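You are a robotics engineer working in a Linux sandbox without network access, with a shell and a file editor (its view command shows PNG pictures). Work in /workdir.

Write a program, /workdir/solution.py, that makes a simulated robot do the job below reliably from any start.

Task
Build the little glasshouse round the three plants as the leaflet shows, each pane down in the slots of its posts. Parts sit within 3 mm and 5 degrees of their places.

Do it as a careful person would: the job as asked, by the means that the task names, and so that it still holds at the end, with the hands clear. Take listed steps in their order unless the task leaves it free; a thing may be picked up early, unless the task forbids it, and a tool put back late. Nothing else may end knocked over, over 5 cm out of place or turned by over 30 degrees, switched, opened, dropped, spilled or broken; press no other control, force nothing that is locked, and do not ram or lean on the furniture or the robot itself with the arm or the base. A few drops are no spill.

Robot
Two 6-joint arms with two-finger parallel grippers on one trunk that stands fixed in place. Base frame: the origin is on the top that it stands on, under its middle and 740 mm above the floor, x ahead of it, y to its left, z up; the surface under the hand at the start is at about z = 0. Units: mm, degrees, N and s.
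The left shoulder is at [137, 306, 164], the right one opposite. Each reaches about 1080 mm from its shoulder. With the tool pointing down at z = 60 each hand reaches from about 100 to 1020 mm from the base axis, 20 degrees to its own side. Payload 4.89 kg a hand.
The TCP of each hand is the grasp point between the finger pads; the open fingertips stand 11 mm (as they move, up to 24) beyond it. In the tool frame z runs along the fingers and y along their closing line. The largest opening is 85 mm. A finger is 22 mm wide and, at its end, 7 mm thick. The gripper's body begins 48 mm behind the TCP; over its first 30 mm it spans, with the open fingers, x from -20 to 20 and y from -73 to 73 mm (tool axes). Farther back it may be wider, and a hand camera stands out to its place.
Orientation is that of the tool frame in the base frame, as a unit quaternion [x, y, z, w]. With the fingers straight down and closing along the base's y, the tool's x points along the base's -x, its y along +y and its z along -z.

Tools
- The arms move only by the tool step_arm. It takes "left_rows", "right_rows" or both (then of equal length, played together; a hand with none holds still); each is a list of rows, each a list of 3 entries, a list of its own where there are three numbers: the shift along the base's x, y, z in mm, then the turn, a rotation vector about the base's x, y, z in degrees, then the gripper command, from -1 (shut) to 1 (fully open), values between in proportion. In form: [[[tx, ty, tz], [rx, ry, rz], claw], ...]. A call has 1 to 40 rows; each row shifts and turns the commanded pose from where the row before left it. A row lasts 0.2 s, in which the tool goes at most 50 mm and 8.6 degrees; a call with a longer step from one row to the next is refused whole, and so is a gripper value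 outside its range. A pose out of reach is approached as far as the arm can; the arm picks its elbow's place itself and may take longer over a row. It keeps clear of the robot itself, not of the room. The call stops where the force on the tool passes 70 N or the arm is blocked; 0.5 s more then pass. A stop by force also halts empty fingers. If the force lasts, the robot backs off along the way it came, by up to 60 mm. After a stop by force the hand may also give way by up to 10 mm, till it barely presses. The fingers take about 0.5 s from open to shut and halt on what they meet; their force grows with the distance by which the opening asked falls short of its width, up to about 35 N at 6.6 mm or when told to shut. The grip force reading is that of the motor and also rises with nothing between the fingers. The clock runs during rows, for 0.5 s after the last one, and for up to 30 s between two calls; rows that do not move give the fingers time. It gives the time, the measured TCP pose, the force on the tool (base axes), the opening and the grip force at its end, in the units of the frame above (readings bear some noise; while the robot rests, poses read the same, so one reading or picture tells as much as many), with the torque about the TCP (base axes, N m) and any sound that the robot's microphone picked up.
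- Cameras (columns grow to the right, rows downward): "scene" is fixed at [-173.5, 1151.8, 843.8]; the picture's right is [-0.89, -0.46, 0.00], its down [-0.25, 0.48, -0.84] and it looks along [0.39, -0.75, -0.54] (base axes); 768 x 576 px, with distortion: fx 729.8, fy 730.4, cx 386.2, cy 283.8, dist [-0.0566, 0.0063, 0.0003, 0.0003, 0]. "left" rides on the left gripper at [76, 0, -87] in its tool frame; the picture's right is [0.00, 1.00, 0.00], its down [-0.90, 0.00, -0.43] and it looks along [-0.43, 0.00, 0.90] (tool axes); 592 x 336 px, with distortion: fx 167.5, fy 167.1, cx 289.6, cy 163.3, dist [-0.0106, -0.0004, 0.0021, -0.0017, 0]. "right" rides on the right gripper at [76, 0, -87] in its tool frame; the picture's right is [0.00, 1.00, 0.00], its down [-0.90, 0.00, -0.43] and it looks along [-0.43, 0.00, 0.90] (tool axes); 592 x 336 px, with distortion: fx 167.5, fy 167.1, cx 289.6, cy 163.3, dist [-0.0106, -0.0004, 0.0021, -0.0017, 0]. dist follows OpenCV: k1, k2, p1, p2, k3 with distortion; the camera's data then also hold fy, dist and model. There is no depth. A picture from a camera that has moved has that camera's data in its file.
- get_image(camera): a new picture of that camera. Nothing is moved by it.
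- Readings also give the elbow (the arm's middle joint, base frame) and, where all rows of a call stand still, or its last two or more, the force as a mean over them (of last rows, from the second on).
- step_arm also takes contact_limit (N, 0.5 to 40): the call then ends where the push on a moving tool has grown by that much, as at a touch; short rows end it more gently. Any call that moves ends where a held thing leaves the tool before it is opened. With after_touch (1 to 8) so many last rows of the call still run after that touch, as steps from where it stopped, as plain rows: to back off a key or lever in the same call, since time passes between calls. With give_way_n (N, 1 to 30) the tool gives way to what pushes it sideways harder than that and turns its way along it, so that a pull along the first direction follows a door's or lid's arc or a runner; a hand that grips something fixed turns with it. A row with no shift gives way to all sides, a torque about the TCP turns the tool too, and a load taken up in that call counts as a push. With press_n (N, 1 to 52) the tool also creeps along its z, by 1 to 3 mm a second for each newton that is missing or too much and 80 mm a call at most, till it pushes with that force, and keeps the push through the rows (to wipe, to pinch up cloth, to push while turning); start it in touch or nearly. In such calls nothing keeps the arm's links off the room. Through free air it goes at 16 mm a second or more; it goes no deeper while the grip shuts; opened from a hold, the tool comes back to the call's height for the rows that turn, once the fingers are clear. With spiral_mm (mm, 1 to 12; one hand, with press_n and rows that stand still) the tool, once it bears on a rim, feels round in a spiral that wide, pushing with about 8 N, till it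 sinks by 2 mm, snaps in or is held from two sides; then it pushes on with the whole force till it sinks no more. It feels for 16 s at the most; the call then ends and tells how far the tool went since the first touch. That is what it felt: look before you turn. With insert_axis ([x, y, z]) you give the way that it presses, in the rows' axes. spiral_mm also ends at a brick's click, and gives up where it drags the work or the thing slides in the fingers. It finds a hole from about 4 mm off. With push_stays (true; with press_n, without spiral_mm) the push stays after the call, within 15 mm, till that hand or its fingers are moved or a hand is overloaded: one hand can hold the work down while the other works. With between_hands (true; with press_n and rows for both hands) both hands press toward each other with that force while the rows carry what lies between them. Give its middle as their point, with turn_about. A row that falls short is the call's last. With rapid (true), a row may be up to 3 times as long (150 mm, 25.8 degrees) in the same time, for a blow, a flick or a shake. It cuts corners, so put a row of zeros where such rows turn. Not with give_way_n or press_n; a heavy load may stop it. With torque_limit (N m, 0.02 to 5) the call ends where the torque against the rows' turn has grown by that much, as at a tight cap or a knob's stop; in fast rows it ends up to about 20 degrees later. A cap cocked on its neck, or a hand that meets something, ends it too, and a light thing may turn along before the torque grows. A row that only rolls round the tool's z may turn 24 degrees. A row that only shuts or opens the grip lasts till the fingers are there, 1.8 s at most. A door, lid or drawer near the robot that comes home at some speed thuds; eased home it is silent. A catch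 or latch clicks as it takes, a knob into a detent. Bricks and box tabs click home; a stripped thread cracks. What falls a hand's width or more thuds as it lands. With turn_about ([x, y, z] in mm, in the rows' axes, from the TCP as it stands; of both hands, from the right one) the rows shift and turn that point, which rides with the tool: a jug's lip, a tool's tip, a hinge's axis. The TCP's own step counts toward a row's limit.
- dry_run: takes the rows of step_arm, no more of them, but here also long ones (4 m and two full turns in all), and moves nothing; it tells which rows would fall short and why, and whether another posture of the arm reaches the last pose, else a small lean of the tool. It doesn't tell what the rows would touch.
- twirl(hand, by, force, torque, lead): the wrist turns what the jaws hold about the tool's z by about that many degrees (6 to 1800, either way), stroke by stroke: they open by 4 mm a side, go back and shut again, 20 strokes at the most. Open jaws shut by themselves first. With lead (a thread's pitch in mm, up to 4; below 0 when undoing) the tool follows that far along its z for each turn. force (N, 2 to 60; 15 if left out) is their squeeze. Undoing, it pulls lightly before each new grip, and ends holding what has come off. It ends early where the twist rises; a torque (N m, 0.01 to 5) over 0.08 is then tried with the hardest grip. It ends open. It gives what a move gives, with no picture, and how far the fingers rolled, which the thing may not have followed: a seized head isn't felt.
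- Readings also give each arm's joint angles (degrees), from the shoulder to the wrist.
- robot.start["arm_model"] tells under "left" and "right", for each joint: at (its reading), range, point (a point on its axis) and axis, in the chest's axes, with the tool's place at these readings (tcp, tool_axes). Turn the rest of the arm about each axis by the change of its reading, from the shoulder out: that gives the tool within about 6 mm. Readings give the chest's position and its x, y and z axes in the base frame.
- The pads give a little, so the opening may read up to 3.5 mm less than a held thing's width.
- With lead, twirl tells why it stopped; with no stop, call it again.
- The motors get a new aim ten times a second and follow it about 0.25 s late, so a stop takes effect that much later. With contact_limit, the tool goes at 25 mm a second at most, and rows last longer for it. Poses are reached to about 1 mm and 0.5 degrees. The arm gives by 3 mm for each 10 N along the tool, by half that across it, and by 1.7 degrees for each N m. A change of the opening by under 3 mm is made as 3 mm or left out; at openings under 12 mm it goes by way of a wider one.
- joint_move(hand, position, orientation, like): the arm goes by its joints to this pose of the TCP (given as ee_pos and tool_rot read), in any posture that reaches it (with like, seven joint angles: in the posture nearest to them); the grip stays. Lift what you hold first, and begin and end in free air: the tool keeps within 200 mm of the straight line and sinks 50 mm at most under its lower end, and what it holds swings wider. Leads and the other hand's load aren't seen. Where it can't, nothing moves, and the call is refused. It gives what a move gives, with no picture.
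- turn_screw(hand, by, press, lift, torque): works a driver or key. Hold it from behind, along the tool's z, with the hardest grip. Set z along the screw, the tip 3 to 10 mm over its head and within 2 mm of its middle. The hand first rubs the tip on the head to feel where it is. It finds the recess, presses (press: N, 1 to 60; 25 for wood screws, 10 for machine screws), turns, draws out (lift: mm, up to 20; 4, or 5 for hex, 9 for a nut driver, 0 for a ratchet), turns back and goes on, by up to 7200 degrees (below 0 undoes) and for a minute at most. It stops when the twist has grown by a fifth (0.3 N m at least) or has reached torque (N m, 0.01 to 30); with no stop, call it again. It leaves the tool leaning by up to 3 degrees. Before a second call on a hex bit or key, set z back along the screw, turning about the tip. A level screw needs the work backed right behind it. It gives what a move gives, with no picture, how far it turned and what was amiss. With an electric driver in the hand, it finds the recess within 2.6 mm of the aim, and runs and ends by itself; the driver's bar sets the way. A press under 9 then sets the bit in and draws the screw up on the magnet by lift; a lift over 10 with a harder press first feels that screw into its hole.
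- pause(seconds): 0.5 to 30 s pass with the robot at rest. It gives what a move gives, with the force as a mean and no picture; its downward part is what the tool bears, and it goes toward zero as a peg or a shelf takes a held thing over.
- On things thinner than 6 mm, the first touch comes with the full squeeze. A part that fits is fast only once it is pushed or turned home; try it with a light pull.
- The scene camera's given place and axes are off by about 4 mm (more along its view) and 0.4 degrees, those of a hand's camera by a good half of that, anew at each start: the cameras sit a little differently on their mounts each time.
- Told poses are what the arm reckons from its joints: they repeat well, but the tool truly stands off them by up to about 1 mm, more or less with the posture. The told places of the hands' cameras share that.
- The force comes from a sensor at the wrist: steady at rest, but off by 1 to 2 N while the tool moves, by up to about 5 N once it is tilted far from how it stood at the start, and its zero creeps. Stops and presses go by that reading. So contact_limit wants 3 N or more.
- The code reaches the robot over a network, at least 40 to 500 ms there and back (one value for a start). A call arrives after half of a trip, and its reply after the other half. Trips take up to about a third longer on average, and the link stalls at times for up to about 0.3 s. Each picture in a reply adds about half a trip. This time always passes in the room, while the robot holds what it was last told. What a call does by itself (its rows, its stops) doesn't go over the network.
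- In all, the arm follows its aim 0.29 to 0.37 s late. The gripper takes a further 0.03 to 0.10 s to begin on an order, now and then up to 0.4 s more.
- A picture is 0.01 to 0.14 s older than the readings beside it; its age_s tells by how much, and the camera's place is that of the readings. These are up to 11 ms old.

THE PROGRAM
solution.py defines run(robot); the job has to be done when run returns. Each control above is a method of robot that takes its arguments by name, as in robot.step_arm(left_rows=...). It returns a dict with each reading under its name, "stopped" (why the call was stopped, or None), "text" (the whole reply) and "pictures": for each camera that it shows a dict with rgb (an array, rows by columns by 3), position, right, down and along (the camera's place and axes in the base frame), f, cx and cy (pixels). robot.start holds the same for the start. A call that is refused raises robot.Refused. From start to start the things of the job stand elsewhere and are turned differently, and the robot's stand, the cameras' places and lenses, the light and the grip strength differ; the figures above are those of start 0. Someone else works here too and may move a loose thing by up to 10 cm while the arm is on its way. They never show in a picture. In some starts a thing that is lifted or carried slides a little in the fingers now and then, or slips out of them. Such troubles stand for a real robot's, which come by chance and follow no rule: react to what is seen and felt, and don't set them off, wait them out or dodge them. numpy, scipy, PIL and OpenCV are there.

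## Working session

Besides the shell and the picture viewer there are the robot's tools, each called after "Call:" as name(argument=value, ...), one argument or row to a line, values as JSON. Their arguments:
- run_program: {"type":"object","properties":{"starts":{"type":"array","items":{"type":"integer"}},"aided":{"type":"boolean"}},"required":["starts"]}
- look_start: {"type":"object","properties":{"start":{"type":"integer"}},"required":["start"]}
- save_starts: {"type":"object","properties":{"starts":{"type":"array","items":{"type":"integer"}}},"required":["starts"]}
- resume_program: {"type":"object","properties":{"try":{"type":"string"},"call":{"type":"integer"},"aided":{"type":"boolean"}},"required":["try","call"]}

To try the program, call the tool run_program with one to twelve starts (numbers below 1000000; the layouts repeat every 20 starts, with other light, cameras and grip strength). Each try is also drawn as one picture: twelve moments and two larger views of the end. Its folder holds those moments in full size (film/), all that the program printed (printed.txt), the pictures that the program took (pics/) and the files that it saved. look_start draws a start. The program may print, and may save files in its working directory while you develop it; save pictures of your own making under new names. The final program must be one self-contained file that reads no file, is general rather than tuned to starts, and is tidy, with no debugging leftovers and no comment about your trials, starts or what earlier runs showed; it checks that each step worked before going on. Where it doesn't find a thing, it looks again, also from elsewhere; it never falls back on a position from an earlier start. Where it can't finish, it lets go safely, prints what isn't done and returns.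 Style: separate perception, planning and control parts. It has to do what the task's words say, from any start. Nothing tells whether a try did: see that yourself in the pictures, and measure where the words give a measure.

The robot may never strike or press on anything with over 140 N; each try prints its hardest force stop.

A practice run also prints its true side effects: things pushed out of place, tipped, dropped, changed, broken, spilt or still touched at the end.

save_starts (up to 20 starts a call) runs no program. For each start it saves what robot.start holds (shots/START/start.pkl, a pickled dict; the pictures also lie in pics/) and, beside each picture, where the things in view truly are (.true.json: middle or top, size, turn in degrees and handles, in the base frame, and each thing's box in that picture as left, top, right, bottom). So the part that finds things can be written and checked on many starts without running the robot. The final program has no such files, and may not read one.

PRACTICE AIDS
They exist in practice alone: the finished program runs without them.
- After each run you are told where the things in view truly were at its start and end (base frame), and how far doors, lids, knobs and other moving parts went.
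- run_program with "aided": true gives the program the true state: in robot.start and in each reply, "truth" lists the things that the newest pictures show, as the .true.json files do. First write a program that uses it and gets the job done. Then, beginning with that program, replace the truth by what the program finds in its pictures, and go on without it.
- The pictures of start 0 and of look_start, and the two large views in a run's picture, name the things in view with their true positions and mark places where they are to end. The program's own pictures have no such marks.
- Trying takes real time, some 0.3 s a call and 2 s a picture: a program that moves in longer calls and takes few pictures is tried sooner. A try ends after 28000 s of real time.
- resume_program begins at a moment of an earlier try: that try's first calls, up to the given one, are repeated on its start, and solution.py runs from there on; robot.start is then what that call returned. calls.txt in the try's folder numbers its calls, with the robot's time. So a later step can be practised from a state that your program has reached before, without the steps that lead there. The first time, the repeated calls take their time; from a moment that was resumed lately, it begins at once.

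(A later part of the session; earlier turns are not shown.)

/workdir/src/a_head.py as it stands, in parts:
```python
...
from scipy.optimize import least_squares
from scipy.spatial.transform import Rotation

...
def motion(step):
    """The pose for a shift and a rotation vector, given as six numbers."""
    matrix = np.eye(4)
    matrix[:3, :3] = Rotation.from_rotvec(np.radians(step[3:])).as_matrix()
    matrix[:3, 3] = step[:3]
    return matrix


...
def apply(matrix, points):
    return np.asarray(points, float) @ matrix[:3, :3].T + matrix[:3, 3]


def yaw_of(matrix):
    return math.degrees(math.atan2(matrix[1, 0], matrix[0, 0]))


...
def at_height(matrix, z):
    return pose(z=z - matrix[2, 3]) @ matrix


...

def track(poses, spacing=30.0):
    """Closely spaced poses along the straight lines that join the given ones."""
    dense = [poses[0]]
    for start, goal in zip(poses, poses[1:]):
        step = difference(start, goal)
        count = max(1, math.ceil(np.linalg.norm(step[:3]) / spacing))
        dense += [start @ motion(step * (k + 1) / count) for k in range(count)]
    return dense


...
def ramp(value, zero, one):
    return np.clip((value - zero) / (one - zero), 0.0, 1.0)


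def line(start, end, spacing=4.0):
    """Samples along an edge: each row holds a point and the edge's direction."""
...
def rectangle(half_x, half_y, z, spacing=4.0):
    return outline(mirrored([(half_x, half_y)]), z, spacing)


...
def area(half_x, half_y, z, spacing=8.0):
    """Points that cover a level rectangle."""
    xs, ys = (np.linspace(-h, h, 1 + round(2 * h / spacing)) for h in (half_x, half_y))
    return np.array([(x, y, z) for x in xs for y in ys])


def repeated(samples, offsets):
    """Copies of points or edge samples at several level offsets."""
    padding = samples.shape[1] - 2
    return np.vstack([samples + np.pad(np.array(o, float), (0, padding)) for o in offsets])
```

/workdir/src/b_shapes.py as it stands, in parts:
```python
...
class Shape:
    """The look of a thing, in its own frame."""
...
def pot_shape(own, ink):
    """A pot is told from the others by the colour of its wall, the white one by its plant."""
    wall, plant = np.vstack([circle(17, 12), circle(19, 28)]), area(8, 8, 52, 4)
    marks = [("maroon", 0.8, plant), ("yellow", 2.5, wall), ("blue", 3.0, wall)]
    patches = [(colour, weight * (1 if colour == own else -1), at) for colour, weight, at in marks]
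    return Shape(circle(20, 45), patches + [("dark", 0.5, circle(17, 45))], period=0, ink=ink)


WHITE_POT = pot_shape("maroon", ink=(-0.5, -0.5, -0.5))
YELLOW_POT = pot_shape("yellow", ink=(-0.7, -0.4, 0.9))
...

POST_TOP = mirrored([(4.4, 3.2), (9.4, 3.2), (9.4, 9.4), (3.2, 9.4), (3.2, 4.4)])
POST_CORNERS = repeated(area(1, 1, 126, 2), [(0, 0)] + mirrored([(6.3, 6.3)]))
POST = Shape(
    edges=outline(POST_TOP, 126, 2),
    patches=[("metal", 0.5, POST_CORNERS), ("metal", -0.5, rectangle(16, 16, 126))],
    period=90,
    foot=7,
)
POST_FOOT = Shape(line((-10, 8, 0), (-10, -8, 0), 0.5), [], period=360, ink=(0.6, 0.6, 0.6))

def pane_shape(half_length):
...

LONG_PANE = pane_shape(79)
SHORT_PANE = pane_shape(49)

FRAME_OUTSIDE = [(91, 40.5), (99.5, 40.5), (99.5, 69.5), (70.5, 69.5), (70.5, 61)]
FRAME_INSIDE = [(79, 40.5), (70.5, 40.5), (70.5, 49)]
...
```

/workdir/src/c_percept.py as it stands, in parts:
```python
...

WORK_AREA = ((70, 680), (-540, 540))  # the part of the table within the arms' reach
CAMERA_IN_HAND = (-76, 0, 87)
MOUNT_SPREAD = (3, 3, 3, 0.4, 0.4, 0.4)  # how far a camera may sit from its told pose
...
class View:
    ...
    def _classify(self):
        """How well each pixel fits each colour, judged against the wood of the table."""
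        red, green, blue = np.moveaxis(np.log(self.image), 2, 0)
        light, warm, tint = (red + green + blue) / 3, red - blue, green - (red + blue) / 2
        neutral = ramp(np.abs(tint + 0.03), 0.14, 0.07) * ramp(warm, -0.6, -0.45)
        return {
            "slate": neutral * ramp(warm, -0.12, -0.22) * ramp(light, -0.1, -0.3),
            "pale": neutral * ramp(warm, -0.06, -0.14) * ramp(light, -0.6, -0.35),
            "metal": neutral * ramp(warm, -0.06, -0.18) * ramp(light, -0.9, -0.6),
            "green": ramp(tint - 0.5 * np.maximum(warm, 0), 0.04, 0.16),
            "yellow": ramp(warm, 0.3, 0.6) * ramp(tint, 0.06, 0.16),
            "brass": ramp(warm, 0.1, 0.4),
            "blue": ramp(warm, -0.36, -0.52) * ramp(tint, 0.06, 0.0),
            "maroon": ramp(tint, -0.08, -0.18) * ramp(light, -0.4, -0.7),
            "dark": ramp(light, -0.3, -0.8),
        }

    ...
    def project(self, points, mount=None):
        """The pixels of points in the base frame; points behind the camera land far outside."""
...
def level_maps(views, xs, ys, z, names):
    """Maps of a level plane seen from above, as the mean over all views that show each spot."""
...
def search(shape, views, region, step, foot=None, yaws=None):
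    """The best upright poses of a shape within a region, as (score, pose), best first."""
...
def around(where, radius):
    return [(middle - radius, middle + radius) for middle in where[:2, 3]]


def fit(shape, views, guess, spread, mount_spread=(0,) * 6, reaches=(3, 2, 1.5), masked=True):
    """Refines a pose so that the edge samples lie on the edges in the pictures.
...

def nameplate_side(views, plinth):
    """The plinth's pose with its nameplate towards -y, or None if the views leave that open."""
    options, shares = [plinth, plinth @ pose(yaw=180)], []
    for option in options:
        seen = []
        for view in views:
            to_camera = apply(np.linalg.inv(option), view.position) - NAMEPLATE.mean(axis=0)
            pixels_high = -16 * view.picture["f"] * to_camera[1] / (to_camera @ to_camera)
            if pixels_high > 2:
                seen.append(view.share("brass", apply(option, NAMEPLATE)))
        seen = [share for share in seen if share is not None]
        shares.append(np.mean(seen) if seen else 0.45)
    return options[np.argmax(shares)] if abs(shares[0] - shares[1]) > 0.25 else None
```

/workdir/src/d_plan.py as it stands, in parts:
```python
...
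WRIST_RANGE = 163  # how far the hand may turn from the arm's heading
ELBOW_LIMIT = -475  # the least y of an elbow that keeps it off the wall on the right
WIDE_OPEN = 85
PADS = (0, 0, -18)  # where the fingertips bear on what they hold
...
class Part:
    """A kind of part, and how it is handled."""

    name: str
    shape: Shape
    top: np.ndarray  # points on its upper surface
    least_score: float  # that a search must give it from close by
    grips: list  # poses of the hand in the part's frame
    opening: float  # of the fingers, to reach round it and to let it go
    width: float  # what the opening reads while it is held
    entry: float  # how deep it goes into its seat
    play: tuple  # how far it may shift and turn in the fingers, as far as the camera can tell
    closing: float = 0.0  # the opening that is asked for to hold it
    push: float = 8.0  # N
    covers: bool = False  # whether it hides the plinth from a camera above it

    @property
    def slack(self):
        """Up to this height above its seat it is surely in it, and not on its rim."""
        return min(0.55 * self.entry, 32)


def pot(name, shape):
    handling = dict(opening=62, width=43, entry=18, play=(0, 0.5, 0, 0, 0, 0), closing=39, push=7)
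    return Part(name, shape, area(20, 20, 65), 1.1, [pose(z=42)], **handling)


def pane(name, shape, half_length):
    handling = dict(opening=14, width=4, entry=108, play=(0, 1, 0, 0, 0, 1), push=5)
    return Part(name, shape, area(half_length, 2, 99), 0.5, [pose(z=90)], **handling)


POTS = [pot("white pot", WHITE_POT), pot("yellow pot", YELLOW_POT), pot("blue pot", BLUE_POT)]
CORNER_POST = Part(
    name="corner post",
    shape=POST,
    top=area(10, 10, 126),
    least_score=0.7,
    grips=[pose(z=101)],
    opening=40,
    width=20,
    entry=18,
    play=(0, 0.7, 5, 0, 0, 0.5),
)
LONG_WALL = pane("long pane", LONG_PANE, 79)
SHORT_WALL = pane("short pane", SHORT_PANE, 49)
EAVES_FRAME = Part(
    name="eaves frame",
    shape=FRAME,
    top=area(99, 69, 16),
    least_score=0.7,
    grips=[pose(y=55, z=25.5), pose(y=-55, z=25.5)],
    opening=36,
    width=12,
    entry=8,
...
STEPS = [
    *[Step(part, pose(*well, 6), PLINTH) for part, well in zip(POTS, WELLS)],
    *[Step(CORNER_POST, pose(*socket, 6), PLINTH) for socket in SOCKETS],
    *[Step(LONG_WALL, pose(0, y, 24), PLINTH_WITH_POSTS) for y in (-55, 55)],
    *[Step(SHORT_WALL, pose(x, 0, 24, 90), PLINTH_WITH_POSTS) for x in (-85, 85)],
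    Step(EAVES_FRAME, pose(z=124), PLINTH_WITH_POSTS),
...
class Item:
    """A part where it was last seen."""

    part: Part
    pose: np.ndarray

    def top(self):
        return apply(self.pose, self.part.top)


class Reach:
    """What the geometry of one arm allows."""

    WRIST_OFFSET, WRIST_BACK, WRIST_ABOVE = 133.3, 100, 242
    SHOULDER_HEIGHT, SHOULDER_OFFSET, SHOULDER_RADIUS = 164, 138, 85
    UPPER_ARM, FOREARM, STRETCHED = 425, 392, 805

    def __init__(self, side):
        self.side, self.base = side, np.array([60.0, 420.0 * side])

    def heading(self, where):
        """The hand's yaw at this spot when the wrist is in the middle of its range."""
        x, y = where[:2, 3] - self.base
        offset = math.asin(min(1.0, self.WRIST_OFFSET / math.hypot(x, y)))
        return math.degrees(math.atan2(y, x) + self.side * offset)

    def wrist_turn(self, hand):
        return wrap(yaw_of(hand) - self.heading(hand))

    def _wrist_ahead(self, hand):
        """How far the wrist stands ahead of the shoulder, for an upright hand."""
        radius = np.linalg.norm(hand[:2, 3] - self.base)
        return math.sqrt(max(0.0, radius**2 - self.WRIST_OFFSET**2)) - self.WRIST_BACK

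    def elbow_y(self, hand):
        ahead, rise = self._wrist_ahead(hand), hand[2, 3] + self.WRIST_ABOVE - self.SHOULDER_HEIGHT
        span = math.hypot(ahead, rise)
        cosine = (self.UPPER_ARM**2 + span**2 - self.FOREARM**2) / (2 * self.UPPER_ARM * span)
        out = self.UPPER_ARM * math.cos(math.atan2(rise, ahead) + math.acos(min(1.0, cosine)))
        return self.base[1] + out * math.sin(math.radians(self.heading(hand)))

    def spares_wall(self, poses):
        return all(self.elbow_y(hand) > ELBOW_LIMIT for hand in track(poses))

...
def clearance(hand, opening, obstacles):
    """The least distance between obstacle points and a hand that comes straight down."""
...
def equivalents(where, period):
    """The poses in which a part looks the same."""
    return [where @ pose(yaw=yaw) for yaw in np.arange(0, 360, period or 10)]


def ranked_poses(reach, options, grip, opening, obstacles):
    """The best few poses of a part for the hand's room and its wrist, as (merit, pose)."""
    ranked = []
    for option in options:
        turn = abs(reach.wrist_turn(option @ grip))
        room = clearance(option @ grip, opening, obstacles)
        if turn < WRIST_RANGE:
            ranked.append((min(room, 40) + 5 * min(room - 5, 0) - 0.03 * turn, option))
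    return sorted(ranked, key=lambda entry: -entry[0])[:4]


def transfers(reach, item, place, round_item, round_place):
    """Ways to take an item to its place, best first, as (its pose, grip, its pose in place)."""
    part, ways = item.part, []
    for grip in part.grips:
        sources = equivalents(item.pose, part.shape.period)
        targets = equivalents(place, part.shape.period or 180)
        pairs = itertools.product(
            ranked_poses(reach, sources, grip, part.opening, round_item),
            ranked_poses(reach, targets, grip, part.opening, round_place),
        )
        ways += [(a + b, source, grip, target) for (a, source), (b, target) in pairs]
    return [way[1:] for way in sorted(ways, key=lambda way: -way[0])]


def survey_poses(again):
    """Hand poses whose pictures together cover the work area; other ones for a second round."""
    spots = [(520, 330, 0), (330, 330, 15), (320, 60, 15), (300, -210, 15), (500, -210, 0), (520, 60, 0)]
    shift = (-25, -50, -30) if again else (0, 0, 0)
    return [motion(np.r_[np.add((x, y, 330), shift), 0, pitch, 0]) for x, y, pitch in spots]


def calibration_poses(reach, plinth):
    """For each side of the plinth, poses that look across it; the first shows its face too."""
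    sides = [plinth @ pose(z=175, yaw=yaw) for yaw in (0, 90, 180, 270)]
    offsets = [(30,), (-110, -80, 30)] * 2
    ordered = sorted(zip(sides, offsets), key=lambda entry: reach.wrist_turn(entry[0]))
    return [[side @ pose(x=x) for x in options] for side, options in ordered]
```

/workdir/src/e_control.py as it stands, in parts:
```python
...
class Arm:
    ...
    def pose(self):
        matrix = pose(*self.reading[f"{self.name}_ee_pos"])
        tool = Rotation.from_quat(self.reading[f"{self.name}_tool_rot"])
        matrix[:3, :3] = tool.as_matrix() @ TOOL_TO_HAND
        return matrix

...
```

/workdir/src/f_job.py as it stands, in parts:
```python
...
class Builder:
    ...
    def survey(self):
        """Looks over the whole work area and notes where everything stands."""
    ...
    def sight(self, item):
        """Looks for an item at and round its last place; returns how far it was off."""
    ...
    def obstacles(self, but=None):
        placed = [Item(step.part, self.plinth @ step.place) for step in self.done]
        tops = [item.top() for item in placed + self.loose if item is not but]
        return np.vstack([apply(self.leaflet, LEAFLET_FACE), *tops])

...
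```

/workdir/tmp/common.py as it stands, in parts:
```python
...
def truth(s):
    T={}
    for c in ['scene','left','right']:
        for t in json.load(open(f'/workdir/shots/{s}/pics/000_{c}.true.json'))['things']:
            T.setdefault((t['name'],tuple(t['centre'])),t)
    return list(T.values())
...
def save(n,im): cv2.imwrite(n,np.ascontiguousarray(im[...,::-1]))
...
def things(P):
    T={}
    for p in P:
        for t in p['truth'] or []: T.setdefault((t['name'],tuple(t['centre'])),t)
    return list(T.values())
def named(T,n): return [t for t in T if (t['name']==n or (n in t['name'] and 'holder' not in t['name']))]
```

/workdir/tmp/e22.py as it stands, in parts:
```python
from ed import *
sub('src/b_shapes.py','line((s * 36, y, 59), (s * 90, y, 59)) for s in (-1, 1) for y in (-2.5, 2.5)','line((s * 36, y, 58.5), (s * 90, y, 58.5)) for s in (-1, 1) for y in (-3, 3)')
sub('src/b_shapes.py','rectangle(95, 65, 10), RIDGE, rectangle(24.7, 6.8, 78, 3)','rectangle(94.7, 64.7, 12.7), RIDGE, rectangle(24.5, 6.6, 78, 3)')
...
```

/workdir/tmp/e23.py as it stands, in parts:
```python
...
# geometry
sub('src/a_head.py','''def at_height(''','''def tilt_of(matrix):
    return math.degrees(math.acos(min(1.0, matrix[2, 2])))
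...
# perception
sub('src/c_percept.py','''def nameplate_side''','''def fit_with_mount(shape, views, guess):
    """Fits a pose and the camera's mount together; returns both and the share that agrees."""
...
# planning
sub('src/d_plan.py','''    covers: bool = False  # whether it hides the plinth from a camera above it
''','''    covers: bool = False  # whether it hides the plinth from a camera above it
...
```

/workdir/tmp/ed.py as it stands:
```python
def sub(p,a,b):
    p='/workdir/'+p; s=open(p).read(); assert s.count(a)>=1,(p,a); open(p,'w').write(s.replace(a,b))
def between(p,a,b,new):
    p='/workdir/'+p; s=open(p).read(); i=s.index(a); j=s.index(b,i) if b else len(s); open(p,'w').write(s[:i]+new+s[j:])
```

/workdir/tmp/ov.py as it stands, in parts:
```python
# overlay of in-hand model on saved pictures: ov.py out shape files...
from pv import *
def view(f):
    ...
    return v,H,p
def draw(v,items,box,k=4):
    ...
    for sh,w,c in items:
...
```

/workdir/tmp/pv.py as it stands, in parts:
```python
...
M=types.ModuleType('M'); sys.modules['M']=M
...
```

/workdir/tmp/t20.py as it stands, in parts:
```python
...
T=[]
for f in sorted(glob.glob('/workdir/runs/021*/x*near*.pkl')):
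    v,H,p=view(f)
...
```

View /workdir/tmp/m.png

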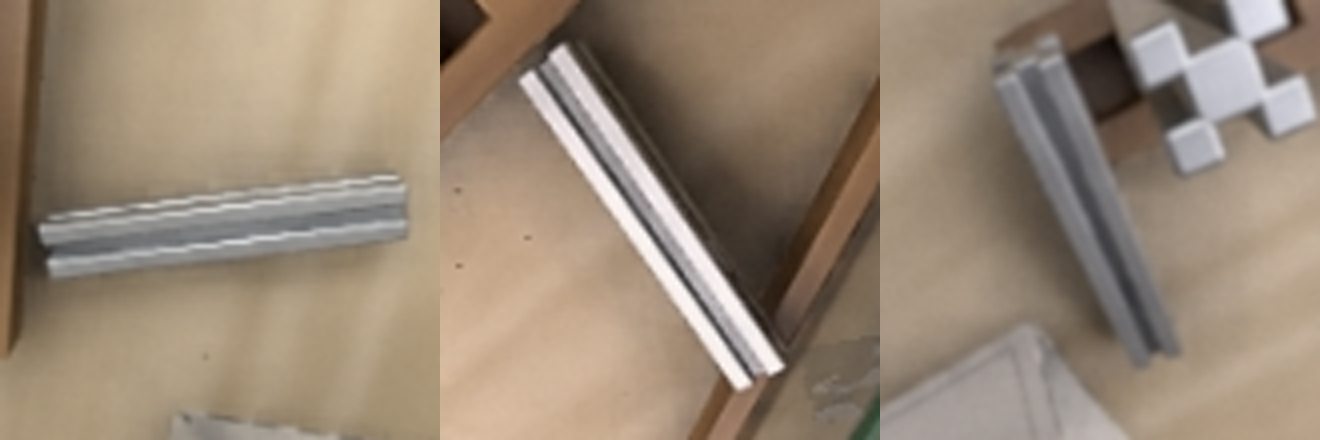

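```bash
cd /workdir; python - <<'E'
import sys; sys.path.insert(0,'tmp')
from ed import *
sub('src/c_percept.py','''            "slate":''','''            "wood": ramp(np.abs(tint), 0.1, 0.04) * ramp(warm, -0.14, -0.06),
            "slate":''')
sub('src/b_shapes.py','''WHITE_POT = pot_shape(''','''def lying_pot_shape(own):
    """A pot on its side, with its plant towards +x."""
    sides = [line((-21, s * 16.5, 19), (19, s * 21.5, 19), 2) for s in (-1, 1)]
    beside = repeated(area(12, 0, 19, 4), [(-4, -27), (-4, 27)])
    behind, plant = (repeated(area(2, 8, 19, 4), [(x, 0)]) for x in (-33, 29))
    patches = [
        (own, 1.5, repeated(area(16, 12, 19, 4), [(-2, 0)])),
        (own, -1.5, np.vstack([beside, behind, plant])),
        ("wood", -0.6, plant),
        ("wood", 0.3, behind),
    ]
    return Shape(np.vstack(sides), patches, period=360)


WHITE_POT = pot_shape(''')
sub('src/b_shapes.py','''POST_FOOT =''','''LYING_POST = Shape(
    edges=rectangle(63, 9.7, 20),
    patches=[("metal", 1.5, area(58, 6, 20, 6)), ("metal", -1.5, rectangle(72, 20, 20))],
    period=180,
)
POST_FOOT =''')
E
cd tmp; cat > t22.py <<'E'
from ov import *
K={'maroon':(M.WHITE_POT,M.lying_pot_shape('pale')),'spiky':(M.YELLOW_POT,M.lying_pot_shape('yellow')),'red-tip':(M.BLUE_POT,M.lying_pot_shape('blue')),'corner post':(M.POST,M.LYING_POST)}
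for d in sorted(glob.glob('/workdir/runs/021*')):
  for tag in ('survey','fall0','fall1'):
    Q=[view(f) for f in sorted(glob.glob(d+'/x*'+tag+'.pkl'))][:6]; V=[q[0] for q in Q]; T=things([q[2] for q in Q])
    for n,(up,ly) in K.items():
        L=named(T,n); out=[]
        for nm,sh,feet in (('U',up,(up.foot,22)),('L',ly,(0,22))):
            t0=time.time()
            R=sorted([r for ft in feet for r in M.search(sh,V,M.WORK_AREA,2 if nm=='U' else 3,foot=ft)],key=lambda r:-r[0])
            def near(w): return min(L,key=lambda t:np.hypot(*(w[:2,3]-t['centre'][:2])))
            def dist(w): return np.hypot(*(w[:2,3]-near(w)['centre'][:2]))
            hit={}
            for s,w in R:
                if dist(w)<25: hit.setdefault(tuple(near(w)['centre']),'%.1f@%d(t%d z%d d%d)'%(s,w[2,3],near(w)['tilt'],near(w)['foot_top_z'][0],dist(w)))
            false=max([s for s,w in R if dist(w)>=25],default=0)
            out.append(nm+' '+' '.join(hit.values())+' F%.1f'%false)
        if tag!='survey' or n!='corner post' : print(d[-3:],tag,n[:6],*out,sep=' | ')
E
time python t22.py > o1.txt; grep -v "corner" o1.txt | cut -c1-110; grep corner o1.txt
```

```text
100 | survey | maroon | U 2.2@0(t0 z0 d3) F1.1 | L 1.1@22(t0 z0 d15) F1.4
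100 | survey | spiky | U 2.1@0(t0 z0 d3) F1.0 | L 1.4@0(t0 z0 d13) F1.1
100 | survey | red-ti | U 1.9@0(t0 z0 d5) F0.9 | L 1.5@0(t0 z0 d10) F1.3
100 | fall0 | maroon | U  F1.1 | L 2.1@0(t82 z-11 d11) F1.7
100 | fall0 | spiky | U 2.1@0(t82 z-7 d9) F1.1 | L 2.0@22(t82 z-7 d5) F1.0
100 | fall0 | red-ti | U  F0.9 | L  F1.1
100 | fall1 | maroon | U  F1.4 | L 2.1@0(t82 z-11 d8) F1.7
100 | fall1 | spiky | U 1.7@0(t82 z-7 d9) F1.2 | L 2.0@22(t82 z-7 d7) F1.0
100 | fall1 | red-ti | U  F0.9 | L  F1.1
104 | survey | maroon | U 2.0@0(t0 z0 d2) F1.0 | L 1.3@0(t0 z0 d7) F1.4
104 | survey | spiky | U 2.1@0(t0 z0 d2) F1.2 | L 1.4@0(t0 z0 d5) F1.0
104 | survey | red-ti | U 1.7@0(t0 z0 d1) F0.8 | L 1.2@0(t0 z0 d5) F1.0
104 | fall0 | maroon | U  F1.0 | L 2.3@0(t82 z-9 d12) F1.4
104 | fall0 | spiky | U 2.4@0(t82 z-8 d11) F1.2 | L 2.3@0(t82 z-8 d17) F1.1
104 | fall0 | red-ti | U 3.1@0(t82 z-14 d1) F0.8 | L 2.3@0(t82 z-14 d6) F1.1
104 | fall1 | maroon | U  F1.1 | L 2.3@0(t82 z-9 d9) F1.5
104 | fall1 | spiky | U 2.3@0(t82 z-8 d10) F1.3 | L 2.2@0(t82 z-8 d14) F1.1
104 | fall1 | red-ti | U 3.2@0(t82 z-14 d1) F0.7 | L 2.2@0(t82 z-14 d6) F1.1
107 | survey | maroon | U 2.0@0(t0 z0 d5) F0.9 | L  F1.4
107 | survey | spiky | U 1.2@0(t0 z0 d4) F1.2 | L 0.9@22(t0 z0 d15) F0.9
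107 | survey | red-ti | U 1.6@0(t0 z0 d1) F0.8 | L 1.3@0(t0 z0 d10) F1.0
107 | fall0 | maroon | U  F0.9 | L 1.8@0(t82 z-9 d13) F1.4
107 | fall0 | spiky | U 1.6@0(t82 z-14 d11) F1.2 | L 1.3@0(t82 z-14 d12) F1.1
107 | fall0 | red-ti | U 3.2@0(t82 z-14 d5) F0.9 | L 2.2@0(t82 z-14 d11) F1.1
107 | fall1 | maroon | U  F1.0 | L 1.7@0(t82 z-9 d13) F1.5
107 | fall1 | spiky | U 1.4@0(t82 z-14 d10) F1.3 | L 1.1@22(t82 z-14 d14) F1.1
107 | fall1 | red-ti | U 3.0@0(t82 z-14 d8) F0.8 | L 2.2@0(t82 z-14 d12) F1.1
110 | survey | maroon | U 2.1@0(t0 z0 d1) F0.9 | L 1.0@0(t0 z0 d7) F1.4
110 | survey | spiky | U 1.7@0(t0 z0 d3) F1.3 | L 1.2@0(t0 z0 d10) F1.0
110 | survey | red-ti | U 1.9@0(t0 z0 d3) F0.7 | L 1.3@0(t0 z0 d5) F1.0
110 | fall0 | maroon | U  F0.9 | L 2.2@0(t82 z-14 d15) F1.4
110 | fall0 | spiky | U 2.1@0(t82 z-10 d10) F1.3 | L 2.1@0(t82 z-10 d18) F1.1
110 | fall0 | red-ti | U 2.9@0(t82 z-6 d6) F0.8 | L 2.2@0(t82 z-6 d11) F1.0
110 | fall1 | maroon | U  F1.0 | L 2.2@0(t82 z-14 d15) F1.5
110 | fall1 | spiky | U 1.9@0(t82 z-10 d10) F1.3 | L 2.0@0(t82 z-10 d18) F1.0
110 | fall1 | red-ti | U 2.9@0(t82 z-6 d4) F0.7 | L 2.2@0(t82 z-6 d11) F1.0
111 | survey | maroon | U 2.1@0(t0 z0 d2) F0.9 | L 1.2@22(t0 z0 d20) F1.4
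111 | survey | spiky | U 1.9@0(t0 z0 d1) F1.1 | L 1.1@0(t0 z0 d8) F0.9
111 | survey | red-ti | U 1.9@0(t0 z0 d3) F0.7 | L 1.4@0(t0 z0 d5) F1.0
111 | fall0 | maroon | U  F0.9 | L 2.1@0(t82 z-9 d13) F1.4
111 | fall0 | spiky | U 2.5@0(t82 z-14 d9) F1.1 | L 2.3@0(t82 z-14 d7) F1.0
111 | fall0 | red-ti | U 1.7@0(t0 z0 d3) F0.7 | L 1.1@0(t0 z0 d5) F1.0
111 | fall1 | maroon | U  F1.0 | L 2.1@0(t82 z-9 d16) F1.4
111 | fall1 | spiky | U 2.5@0(t82 z-14 d9) F1.2 | L 2.4@0(t82 z-14 d7) F1.0
111 | fall1 | red-ti | U 1.9@0(t0 z0 d1) F0.7 | L 1.2@0(t0 z0 d8) F1.1
115 | survey | maroon | U 2.2@0(t0 z0 d2) F1.1 | L  F1.5
115 | survey | spiky | U 2.3@0(t0 z0 d5) F1.2 | L 1.6@0(t0 z0 d10) F1.0
115 | survey | red-ti | U 1.6@0(t0 z0 d4) F0.7 | L 1.2@0(t0 z0 d7) F1.0
115 | fall0 | maroon | U  F1.1 | L 2.2@0(t82 z-12 d12) F1.7
115 | fall0 | spiky | U 1.9@0(t0 z0 d0) F1.2 | L 1.0@0(t0 z0 d1) F1.1
115 | fall0 | red-ti | U 1.3@0(t0 z0 d1) F0.8 | L 1.0@22(t0 z0 d17) F1.1
115 | fall1 | maroon | U  F1.4 | L 2.2@0(t82 z-12 d12) F1.7
115 | fall1 | spiky | U 2.1@0(t0 z0 d0) F1.4 | L 1.2@0(t0 z0 d7) F1.1
115 | fall1 | red-ti | U 1.4@0(t0 z0 d1) F0.7 | L 1.1@22(t0 z0 d20) F1.1
100 | fall0 | corner | U 0.9@7(t0 z7 d1) 0.8@7(t0 z7 d1) 0.8@7(t0 z7 d1) F0.4 | L 2.2@22(t94 z10 d3) F1.2
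100 | fall1 | corner | U 0.9@7(t0 z7 d1) 0.9@7(t0 z7 d1) 0.8@7(t0 z7 d1) F0.3 | L 2.1@22(t94 z10 d5) F1.2
104 | fall0 | corner | U 0.9@7(t0 z7 d0) 0.9@22(t0 z22 d1) 0.7@7(t0 z7 d1) F0.4 | L 1.6@0(t80 z0 d3) F1.2
104 | fall1 | corner | U 1.0@7(t0 z7 d0) 1.0@22(t0 z22 d1) 0.7@7(t0 z7 d1) F0.4 | L 1.4@0(t80 z0 d6) F1.3
107 | fall0 | corner | U 0.8@7(t0 z7 d2) 0.8@7(t8 z7 d7) 0.4@7(t29 z16 d6) F0.4 | L  F1.2
107 | fall1 | corner | U 0.8@7(t0 z7 d2) 0.7@7(t8 z7 d7) 0.5@7(t29 z16 d9) F0.4 | L  F1.2
110 | fall0 | corner | U 0.8@22(t0 z22 d1) 0.7@7(t0 z7 d1) 0.6@7(t7 z7 d8) F0.4 | L  F1.2
110 | fall1 | corner | U 0.8@22(t0 z22 d1) 0.7@7(t0 z7 d1) 0.6@7(t7 z7 d10) 0.3@22(t30 z20 d22) F0.4 | L  F1.1
111 | fall0 | corner | U 0.9@22(t0 z22 d1) 0.8@7(t0 z7 d0) 0.7@7(t0 z7 d2) F0.4 | L 1.4@22(t107 z0 d9) F1.1
111 | fall1 | corner | U 0.9@7(t0 z7 d0) 0.9@7(t0 z7 d1) 0.9@22(t0 z22 d1) F0.4 | L 1.2@22(t107 z0 d9) F1.2
115 | fall0 | corner | U 0.9@22(t0 z22 d1) 0.9@7(t0 z7 d1) 0.8@7(t0 z7 d1) F0.4 | L 2.2@0(t90 z0 d2) F1.2
115 | fall1 | corner | U 1.0@22(t0 z22 d1) 0.9@7(t0 z7 d1) 0.8@7(t0 z7 d1) F0.4 | L 2.3@0(t90 z0 d2) F1.2
real	1m4.234s
user	1m7.505s
sys	0m1.879s
```

```bash
cd /workdir/tmp; cat > t23.py <<'E'
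from ov import *
K={'maroon':(M.WHITE_POT,M.lying_pot_shape('pale')),'spiky':(M.YELLOW_POT,M.lying_pot_shape('yellow')),'red-tip':(M.BLUE_POT,M.lying_pot_shape('blue')),'corner post':(M.POST,M.LYING_POST)}
import collections
R=collections.defaultdict(list); T=[]
fs=sorted(glob.glob('/workdir/runs/021*/x*near*.pkl')+glob.glob('/workdir/runs/015*/x*_0[0-3]sight.pkl'))
for f in fs:
    v,H,p=view(f)
    L=[t for t in p['truth'] if np.hypot(*(H[:2,3]-t['centre'][:2]))<8 and 'holder' not in t['name']]
    if not L or 20<L[0]['tilt']<70: continue
    t=L[0]; n=[k for k in K if k in t['name']][0]; up,ly=K[n]; c=t['centre']
    reg=M.around(M.pose(*c[:2]),22)
    su=M.search(up,[v],reg,1.5)[0]; sl=max((M.search(ly,[v],reg,1.5,foot=ft)[0] for ft in((0,) if t['centre'][2]<22 else(11,))),key=lambda r:r[0])
    R[n,t['tilt']>20,H[2,3]>200].append((su[0],sl[0]))
    if t['tilt']>20 and H[2,3]>200:
        w,_,a=M.fit(ly,[v],sl[1],M.SHIFT_AND_TURN)
        u=v.project(np.array([c]))[0].astype(int); x0,y0=u[0]-33,max(u[1]-33,0)
        im=draw(v,[(ly,sl[1],(255,0,0)),(ly,w,(0,255,0)),(M.Shape(M.line((20,0,19),(40,0,19)),[],0),w,(0,0,255))],(x0,y0,x0+66,y0+66),3); cv2.putText(im,'%.1f %.2f'%(sl[0],a),(2,12),0,.4,(255,0,0),1); T.append(im)
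for k in sorted(R): r=np.array(R[k]); print(k,len(r),'U %.1f-%.1f  L %.1f-%.1f'%(r[:,0].min(),r[:,0].max(),r[:,1].min(),r[:,1].max()))
while len(T)%7: T.append(T[0]*0)
save('m.png',np.vstack([np.hstack(T[i:i+7]) for i in range(0,len(T),7)]))
E
python t23.py
```

```text
('corner post', False, np.False_) 11 U 1.0-1.3  L 0.8-0.9
('corner post', False, np.True_) 11 U 1.1-1.3  L 0.8-1.1
('corner post', True, np.False_) 4 U 0.4-0.5  L 1.9-2.3
('corner post', True, np.True_) 4 U 0.4-0.4  L 2.1-2.4
('maroon', False, np.False_) 13 U 2.0-2.2  L 0.9-1.4
('maroon', False, np.True_) 12 U 2.2-2.3  L 0.9-1.1
('maroon', True, np.False_) 6 U 0.5-1.0  L 2.6-2.7
('maroon', True, np.True_) 6 U 0.7-1.0  L 2.7-2.7
('red-tip', False, np.False_) 11 U 1.8-2.2  L 1.0-1.2
('red-tip', False, np.True_) 10 U 1.0-1.5  L 0.8-1.0
('red-tip', True, np.False_) 4 U 3.2-3.4  L 2.6-2.7
('red-tip', True, np.True_) 4 U 3.3-3.5  L 2.6-2.7
('spiky', False, np.False_) 12 U 1.7-2.3  L 1.1-1.4
('spiky', False, np.True_) 11 U 1.1-1.8  L 0.8-1.1
('spiky', True, np.False_) 5 U 2.5-2.9  L 2.4-2.6
('spiky', True, np.True_) 5 U 2.7-2.9  L 2.4-2.6
```

View /workdir/tmp/m.png

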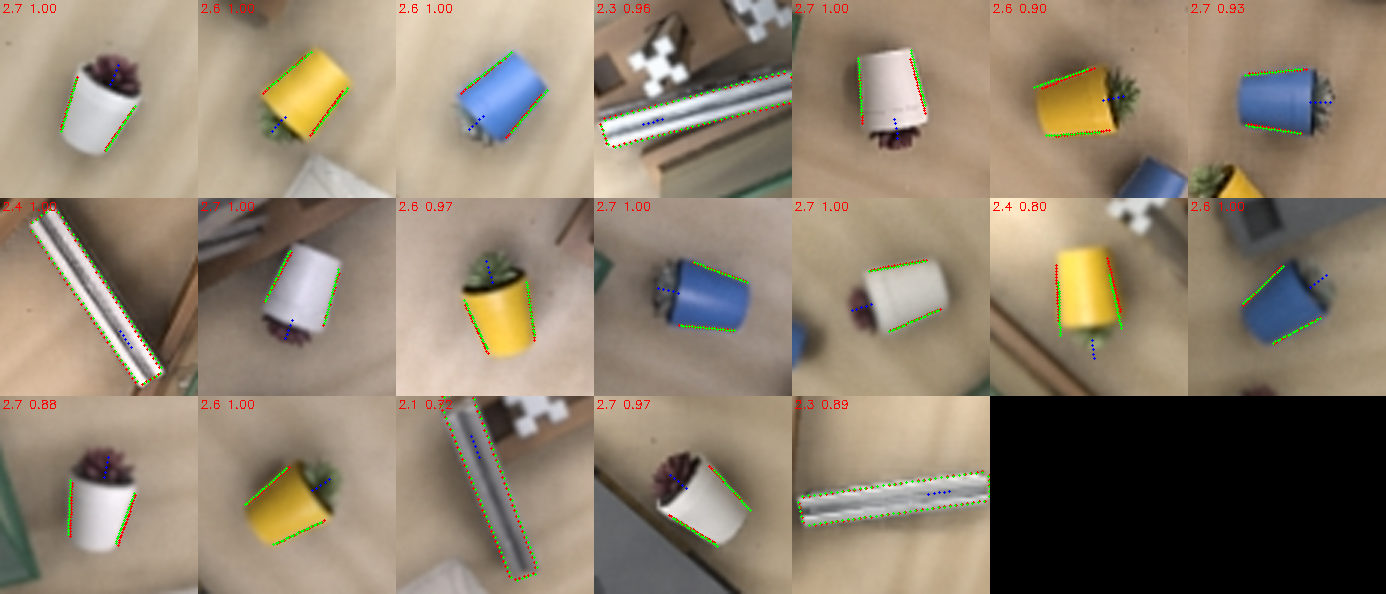

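```bash
cd /workdir; python --version; python - <<'E'
import sys; sys.path.insert(0,'tmp')
from ed import *
# ---- shapes
sub('src/b_shapes.py','''    return Shape(np.vstack(sides), patches, period=360)''','''    return Shape(np.vstack([*sides, line((-22, -12, 16), (-22, 12, 16))]), patches, period=360)''')
sub('src/b_shapes.py','''    patches=[("metal", 1.5, area(58, 6, 20, 6)), ("metal", -1.5, rectangle(72, 20, 20))],
    period=180,
''','''    patches=[("metal", 0.6, area(58, 6, 20, 6)), ("metal", -0.6, rectangle(72, 20, 20))],
    period=180,
    edge_weight=0.4,
''')
between('src/b_shapes.py','WHITE_POT = pot_shape(','POST_TOP =','')
sub('src/a_head.py','from scipy.spatial.transform import Rotation','from scipy.spatial import cKDTree\nfrom scipy.spatial.transform import Rotation')
sub('src/a_head.py','''def track(poses''','''def least_distance(points, others):
    return float(cKDTree(others).query(points)[0].min())


def track(poses''')
# ---- perception
sub('src/c_percept.py','WORK_AREA = ((70, 680), (-540, 540))','WORK_AREA = ((70, 680), (-540, 620))')
sub('src/c_percept.py','''def nameplate_side(''','''def table_edge(views):
    """The y at which the table ends on the right, where the wall begins."""
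    xs, ys = np.arange(150, 450, 10), np.arange(RIGHT_FOOT_EDGE, -800, -5)
    wood = level_maps(views, xs, ys, 0, ["wood"])["wood"].mean(axis=1)
    return float(ys[np.argmax(np.cumsum(wood - 0.35))])


def nameplate_side(''')
sub('src/c_percept.py','CAMERA_IN_HAND =','RIGHT_FOOT_EDGE = -500  # the right arm stands on the table, so that reaches at least this far\nCAMERA_IN_HAND =')
# ---- planning
sub('src/d_plan.py','''ELBOW_LIMIT = -475  # the least y of an elbow that keeps it off the wall on the right
''','''SPARE_ZONE = ((270, 520), (-200, 400))  # here both arms reach, so a part may be put aside
LEAN = 40  # of a hand that takes a lying part in order to stand it up
''')
between('src/d_plan.py','''    covers: bool = False''','''EAVES_FRAME =''','''    covers: bool = False  # whether it hides the plinth from a camera above it
    stand: np.ndarray = None  # points on the stand that it comes in
    lying: "Lying" = None  # the same part on its side

    @property
    def slack(self):
        """Up to this height above its seat it is surely in it, and not on its rim."""
        return min(0.55 * self.entry, 32)


@dataclass(eq=False)
class Lying(Part):
    """A part that has fallen on its side, with its upper end towards +x."""

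    upright: np.ndarray = None  # the frame that it has when it stands
    handle: float = 0.0  # the x at which a leaning hand takes it


def from_above(*xs):
    return [pose(x, 0, 25, yaw) for x in xs for yaw in (0, 180)]


def pot(name, colour, mark, ink):
    handling = dict(opening=62, width=43, entry=18, play=(0, 0.5, 0, 0, 0, 0), closing=39, push=7)
    top, upright = repeated(area(30, 20, 42), [(8, 0)]), motion([-22, 0, 16, 0, 82, 0])
    shape = lying_pot_shape(colour)
    lying = Lying(name, shape, top, 1.9, from_above(10), upright=upright, handle=16, **handling)
    return Part(name, pot_shape(mark, ink), area(20, 20, 65), 1.1, [pose(z=42)], lying=lying, **handling)


def post(name):
    handling = dict(opening=40, width=20, entry=18, play=(0, 0.7, 5, 0, 0, 0.5), stand=area(25, 25, 22))
    top, upright = area(63, 10, 20), motion([-63, 0, 10, 0, 90, 0])
    grips = from_above(0, -35, 35)
    lying = Lying(name, LYING_POST, top, 0.65, grips, upright=upright, handle=45, **handling)
    return Part(name, POST, area(10, 10, 126), 0.7, [pose(z=101)], lying=lying, **handling)


def pane(name, half_length):
    handling = dict(opening=14, width=4, entry=108, play=(0, 1, 0, 0, 0, 1), push=5)
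    shape, top = pane_shape(half_length), area(half_length, 2, 99)
    return Part(name, shape, top, 0.5, [pose(z=90)], stand=area(90, 25, 22), **handling)


POTS = [
    pot("white pot", "pale", "maroon", ink=(-0.5, -0.5, -0.5)),
    pot("yellow pot", "yellow", "yellow", ink=(-0.7, -0.4, 0.9)),
    pot("blue pot", "blue", "blue", ink=(1.0, 0.0, -1.2)),
]
CORNER_POST = post("corner post")
LONG_WALL = pane("long pane", 79)
SHORT_WALL = pane("short pane", 49)
''')
between('src/b_shapes.py','LONG_PANE = ','FRAME_OUTSIDE =','')
between('src/d_plan.py','''    """A part where it was last seen."""''','class Reach:','''    """A part where it was last seen."""

    part: Part
    pose: np.ndarray
    lies: bool = False

    @property
    def form(self):
        return self.part.lying if self.lies else self.part

    def top(self):
        return apply(self.pose, self.form.top)


''')
sub('src/d_plan.py','''        self.side, self.base = side, np.array([60.0, 420.0 * side])
''','''        self.side, self.base = side, np.array([60.0, 420.0 * side])
        self.wall = RIGHT_FOOT_EDGE  # the y of an elbow that is about to touch the wall
''')
sub('src/d_plan.py','self.elbow_y(hand) > ELBOW_LIMIT for','self.elbow_y(hand) > self.wall + 25 for')
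sub('src/d_plan.py','''    def _wrist_ahead(self, hand):''','''    def wrist_joints(self, hand):
        """Where the three joints of the wrist stand, also for a hand that leans."""
        wrist = hand @ pose(z=self.WRIST_ABOVE)
        left = pose(yaw=self.heading(wrist))[:3, 1]
        back = np.cross(hand[:3, 2], left)
        steps = [self.WRIST_BACK * back / np.linalg.norm(back), self.side * self.WRIST_OFFSET * left]
        return np.cumsum([wrist[:3, 3], *steps], axis=0)

    def _wrist_ahead(self, hand):''')
between('src/d_plan.py','def ranked_poses(','def survey_poses(','''def ranked_poses(reach, options, grip, opening, obstacles):
    """The best few poses of a part for the hand's room and its wrist, as (merit, pose)."""
    ranked = []
    for option in options:
        turn = abs(reach.wrist_turn(option @ grip))
        room = clearance(option @ grip, opening, obstacles)
        if turn < WRIST_RANGE and room > LEAST_ROOM:
            ranked.append((min(room, 40) + 5 * min(room - 5, 0) - 0.03 * turn, option))
    return sorted(ranked, key=lambda entry: -entry[0])[:4]


def transfers(reach, item, place, round_item, round_place):
    """Ways to take an item to a place, best first, as (its pose, grip, its pose in place)."""
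    form, ways = item.form, []
    period = 360 if item.lies else form.shape.period
    for grip in form.grips:
        pairs = itertools.product(
            ranked_poses(reach, equivalents(item.pose, period), grip, form.opening, round_item),
            ranked_poses(reach, equivalents(place, period or 180), grip, form.opening, round_place),
        )
        ways += [(a + b, source, grip, target) for (a, source), (b, target) in pairs]
    return [way[1:] for way in sorted(ways, key=lambda way: -way[0])]


def righting(item):
    """For a lying item: the hand that takes it, its frame in that hand, and where it will stand."""
    hand = item.pose @ motion([item.form.handle, 0, 26, 0, LEAN, 0]) @ pose(yaw=180)
    in_hand = np.linalg.inv(hand) @ item.pose @ item.form.upright
    return hand, in_hand, pose(*hand[:2, 3], 0, yaw_of(item.pose))


def room_round(reach, item, obstacles):
    """How much room there is round an item and, if it lies, round an arm that stands it up."""
    rooms = [least_distance(item.top()[:, :2], obstacles[:, :2])]
    if item.lies and rooms[0] > SOME_ROOM:
        taking, in_hand, standing = righting(item)
        solid = np.vstack([obstacles - (0, 0, depth) for depth in (0, 40, 80)])
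        for hand in (taking, standing @ np.linalg.inv(in_hand)):
            joints = reach.wrist_joints(hand)
            rooms.append(clearance(hand, item.form.opening, solid))
            rooms.append(min(least_distance(obstacles, joints), joints[:, 2].min()) - 70)
            rooms.append(WRIST_RANGE - 20 - abs(reach.wrist_turn(hand)))
    return min(rooms)


def spare_spots(reach, item, obstacles):
    """The few poses on the table at which an item has most room, the best first."""
    ranked = []
    for x, y in itertools.product(*(range(low, high + 1, 25) for low, high in SPARE_ZONE)):
        for turn in (-90, 90, -45, 45) if item.lies else (0,):
            spot = pose(x, y, 0, reach.heading(pose(x, y)) + turn)
            ranked.append((room_round(reach, Item(item.part, spot, item.lies), obstacles), spot))
    ranked.sort(key=lambda entry: -entry[0])
    return [spot for room, spot in ranked[:4] if room > SOME_ROOM]


''')
sub('src/d_plan.py','WIDE_OPEN = 85','LEAST_ROOM, SOME_ROOM = -6, 10  # round a hand that grips, and round a part that is put aside\nWIDE_OPEN = 85')
E
cd tmp; cat > t24.py <<'E'
from ov import *
R=M.Reach(1)
def items(T,step):
    out=[]
    for t in T:
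        n=t['name']; P=M.pose(*t['centre'][:2],t['foot_top_z'][0],t['yaw'])
        for k,p in (('maroon',M.POTS[0]),('spiky',M.POTS[1]),('red-tip',M.POTS[2]),('corner post',M.CORNER_POST),('long pane',M.LONG_WALL),('short pane',M.SHORT_WALL),('eaves',M.EAVES_FRAME),('roof',M.GABLED_ROOF)):
            if k in n and 'holder' not in n: out.append(M.Item(p,P))
    return out
for s in range(20):
    T=truth(s); I=items(T,0); pl=named(T,'plinth')[0]; PL=M.pose(*pl['centre'][:2],0,pl['yaw'])
    lf=named(T,'leaflet'); LF=M.pose(lf[0]['centre'][0]-98,lf[0]['centre'][1]) if lf else M.pose(589,-80)
    base=[M.apply(PL,M.PLINTH_TOP),M.apply(LF,M.LEAFLET_FACE)]+[M.apply(M.at_height(i.pose,0),i.part.stand) for i in I if i.part.stand is not None]
    o1=np.vstack(base+[i.top() for i in I if i.part is not M.POTS[0]])
    o2=np.vstack(base+[i.top() for i in I if i.part not in M.POTS and i.part is not M.CORNER_POST]+[M.Item(st.part,PL@st.place).top() for st in M.STEPS[:6]])
    out=[]; t0=time.time()
    for it,o in ((M.Item(M.POTS[0],None,True),o1),(M.Item(M.CORNER_POST,None,True),o2)):
        S=M.spare_spots(R,it,o)
        out.append([(int(w[0,3]),int(w[1,3]),int(M.yaw_of(w)),int(M.room_round(R,M.Item(it.part,w,True),o))) for w in S[:1]])
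    # least room of the ordinary grips
    rooms=[]
    for i in I:
        o=np.vstack(base+[j.top() for j in I if j is not i and M.STEPS.index(next(st for st in M.STEPS if st.part is j.part))>=M.STEPS.index(next(st for st in M.STEPS if st.part is i.part))])
        rooms.append(int(max(M.clearance(e@g,i.part.opening,o) for g in i.part.grips for e in M.equivalents(i.pose,i.part.shape.period))))
    print(s,len(I),out,'%.1fs'%(time.time()-t0),rooms)
PL=M.pose()
for k,st in enumerate(M.STEPS[1:],1):
    o=np.vstack([M.Item(q.part,q.place).top() for q in M.STEPS[:k]]); print(st.part.name,[int(M.clearance(e@g,st.part.opening,o)) for g in st.part.grips for e in M.equivalents(st.place,st.part.shape.period or 180)],end='; ')
for d in sorted(glob.glob('/workdir/runs/015*')): print(M.table_edge([view(f)[0] for f in sorted(glob.glob(d+'/x*survey.pkl'))[:6]]),end=' ')
E
python t24.py
```

```text
Python 3.13.15
0 13 [[(395, 0, -127, 19)], [(395, -25, 50, 40)]] 2.9s [49, 22, 29, 20, 20, 20, 20, 9, 9, 9, 9, 80, 59]
1 13 [[(420, 400, 108, 16)], [(520, 375, 101, 47)]] 2.2s [54, 50, 26, 20, 20, 19, 20, 9, 9, 9, 9, 92, 58]
2 13 [[], [(520, 400, 104, 14)]] 2.2s [49, 35, 39, 20, 20, 20, 20, 9, 9, 9, 9, 156, 78]
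3 13 [[], [(345, 400, 113, 28)]] 2.0s [24, 55, 37, 19, 19, 19, 19, 9, 9, 9, 9, 118, 60]
4 13 [[], [(420, 400, 108, 30)]] 2.6s [29, 35, 60, 19, 19, 19, 19, 9, 9, 9, 9, 100, 55]
5 13 [[(295, -75, 39, 21)], [(420, 25, 56, 36)]] 2.7s [40, 21, 62, 20, 20, 20, 20, 9, 9, 9, 9, 140, 57]
6 12 [[], [(470, 375, 102, 31)]] 2.0s [21, 38, 19, 19, 20, 20, 9, 9, 9, 9, 62, 60]
7 13 [[], [(520, 400, 104, 43)]] 2.2s [21, 28, 36, 20, 20, 20, 20, 8, 8, 8, 8, 170, 57]
8 13 [[], [(470, 125, -110, 15)]] 2.1s [21, 22, 32, 20, 20, 19, 19, 9, 9, 9, 9, 130, 60]
9 13 [[(470, 400, 106, 50)], [(520, 250, 85, 47)]] 2.8s [22, 35, 65, 20, 19, 19, 19, 9, 9, 9, 9, 74, 60]
10 13 [[], [(395, -50, 48, 30)]] 2.6s [21, 23, 34, 19, 19, 19, 19, 8, 8, 8, 8, 99, 60]
11 13 [[], [(445, 400, 107, 44)]] 2.2s [22, 51, 38, 19, 19, 19, 19, 9, 9, 9, 9, 92, 60]
12 13 [[(520, 400, 104, 23)], [(520, 375, 101, 47)]] 2.8s [22, 32, 34, 19, 19, 19, 19, 9, 9, 9, 9, 132, 71]
13 13 [[(520, 400, 104, 10)], [(520, 400, 104, 36)]] 1.9s [15, 93, 18, 20, 20, 20, 20, 9, 9, 9, 9, 98, 60]
14 13 [[], [(520, 125, 71, 27)]] 1.8s [15, 22, 63, 20, 19, 19, 20, 8, 8, 8, 8, 64, 85]
15 13 [[(295, -100, 37, 20)], [(445, 100, -114, 43)]] 2.9s [21, 42, 69, 20, 20, 20, 20, 9, 9, 9, 9, 126, 56]
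16 13 [[(495, 400, 105, 20)], [(495, 400, 105, 33)]] 2.8s [24, 61, 47, 20, 20, 20, 20, 9, 9, 9, 9, 82, 57]
17 13 [[(320, 400, 116, 22)], [(370, 375, 106, 43)]] 2.6s [19, 32, 53, 20, 20, 20, 20, 9, 9, 9, 9, 95, 57]
18 13 [[(520, 400, 104, 27)], [(520, 350, 97, 47)]] 2.8s [44, 54, 38, 19, 19, 19, 19, 9, 9, 9, 9, 132, 57]
19 13 [[(270, 400, 123, 40)], [(445, 400, 107, 45)]] 2.6s [41, 80, 26, 20, 19, 19, 18, 8, 8, 8, 8, 107, 69]
yellow pot [12, 11]; blue pot [12, 11]; corner post [12, 24, 12, 24]; corner post [12, 23, 12, 23]; corner post [12, 24, 12, 24]; corner post [12, 23, 12, 23]; long pane [19, 19]; long pane [19, 19]; short pane [19, 19]; short pane [19, 19]; eaves frame [2, 2, 2, 2]; roof [53, 53]; -550.0 -655.0 -610.0 -600.0 -595.0 -600.0 -500.0 -505.0 -555.0 -595.0 -660.0 -655.0 
```

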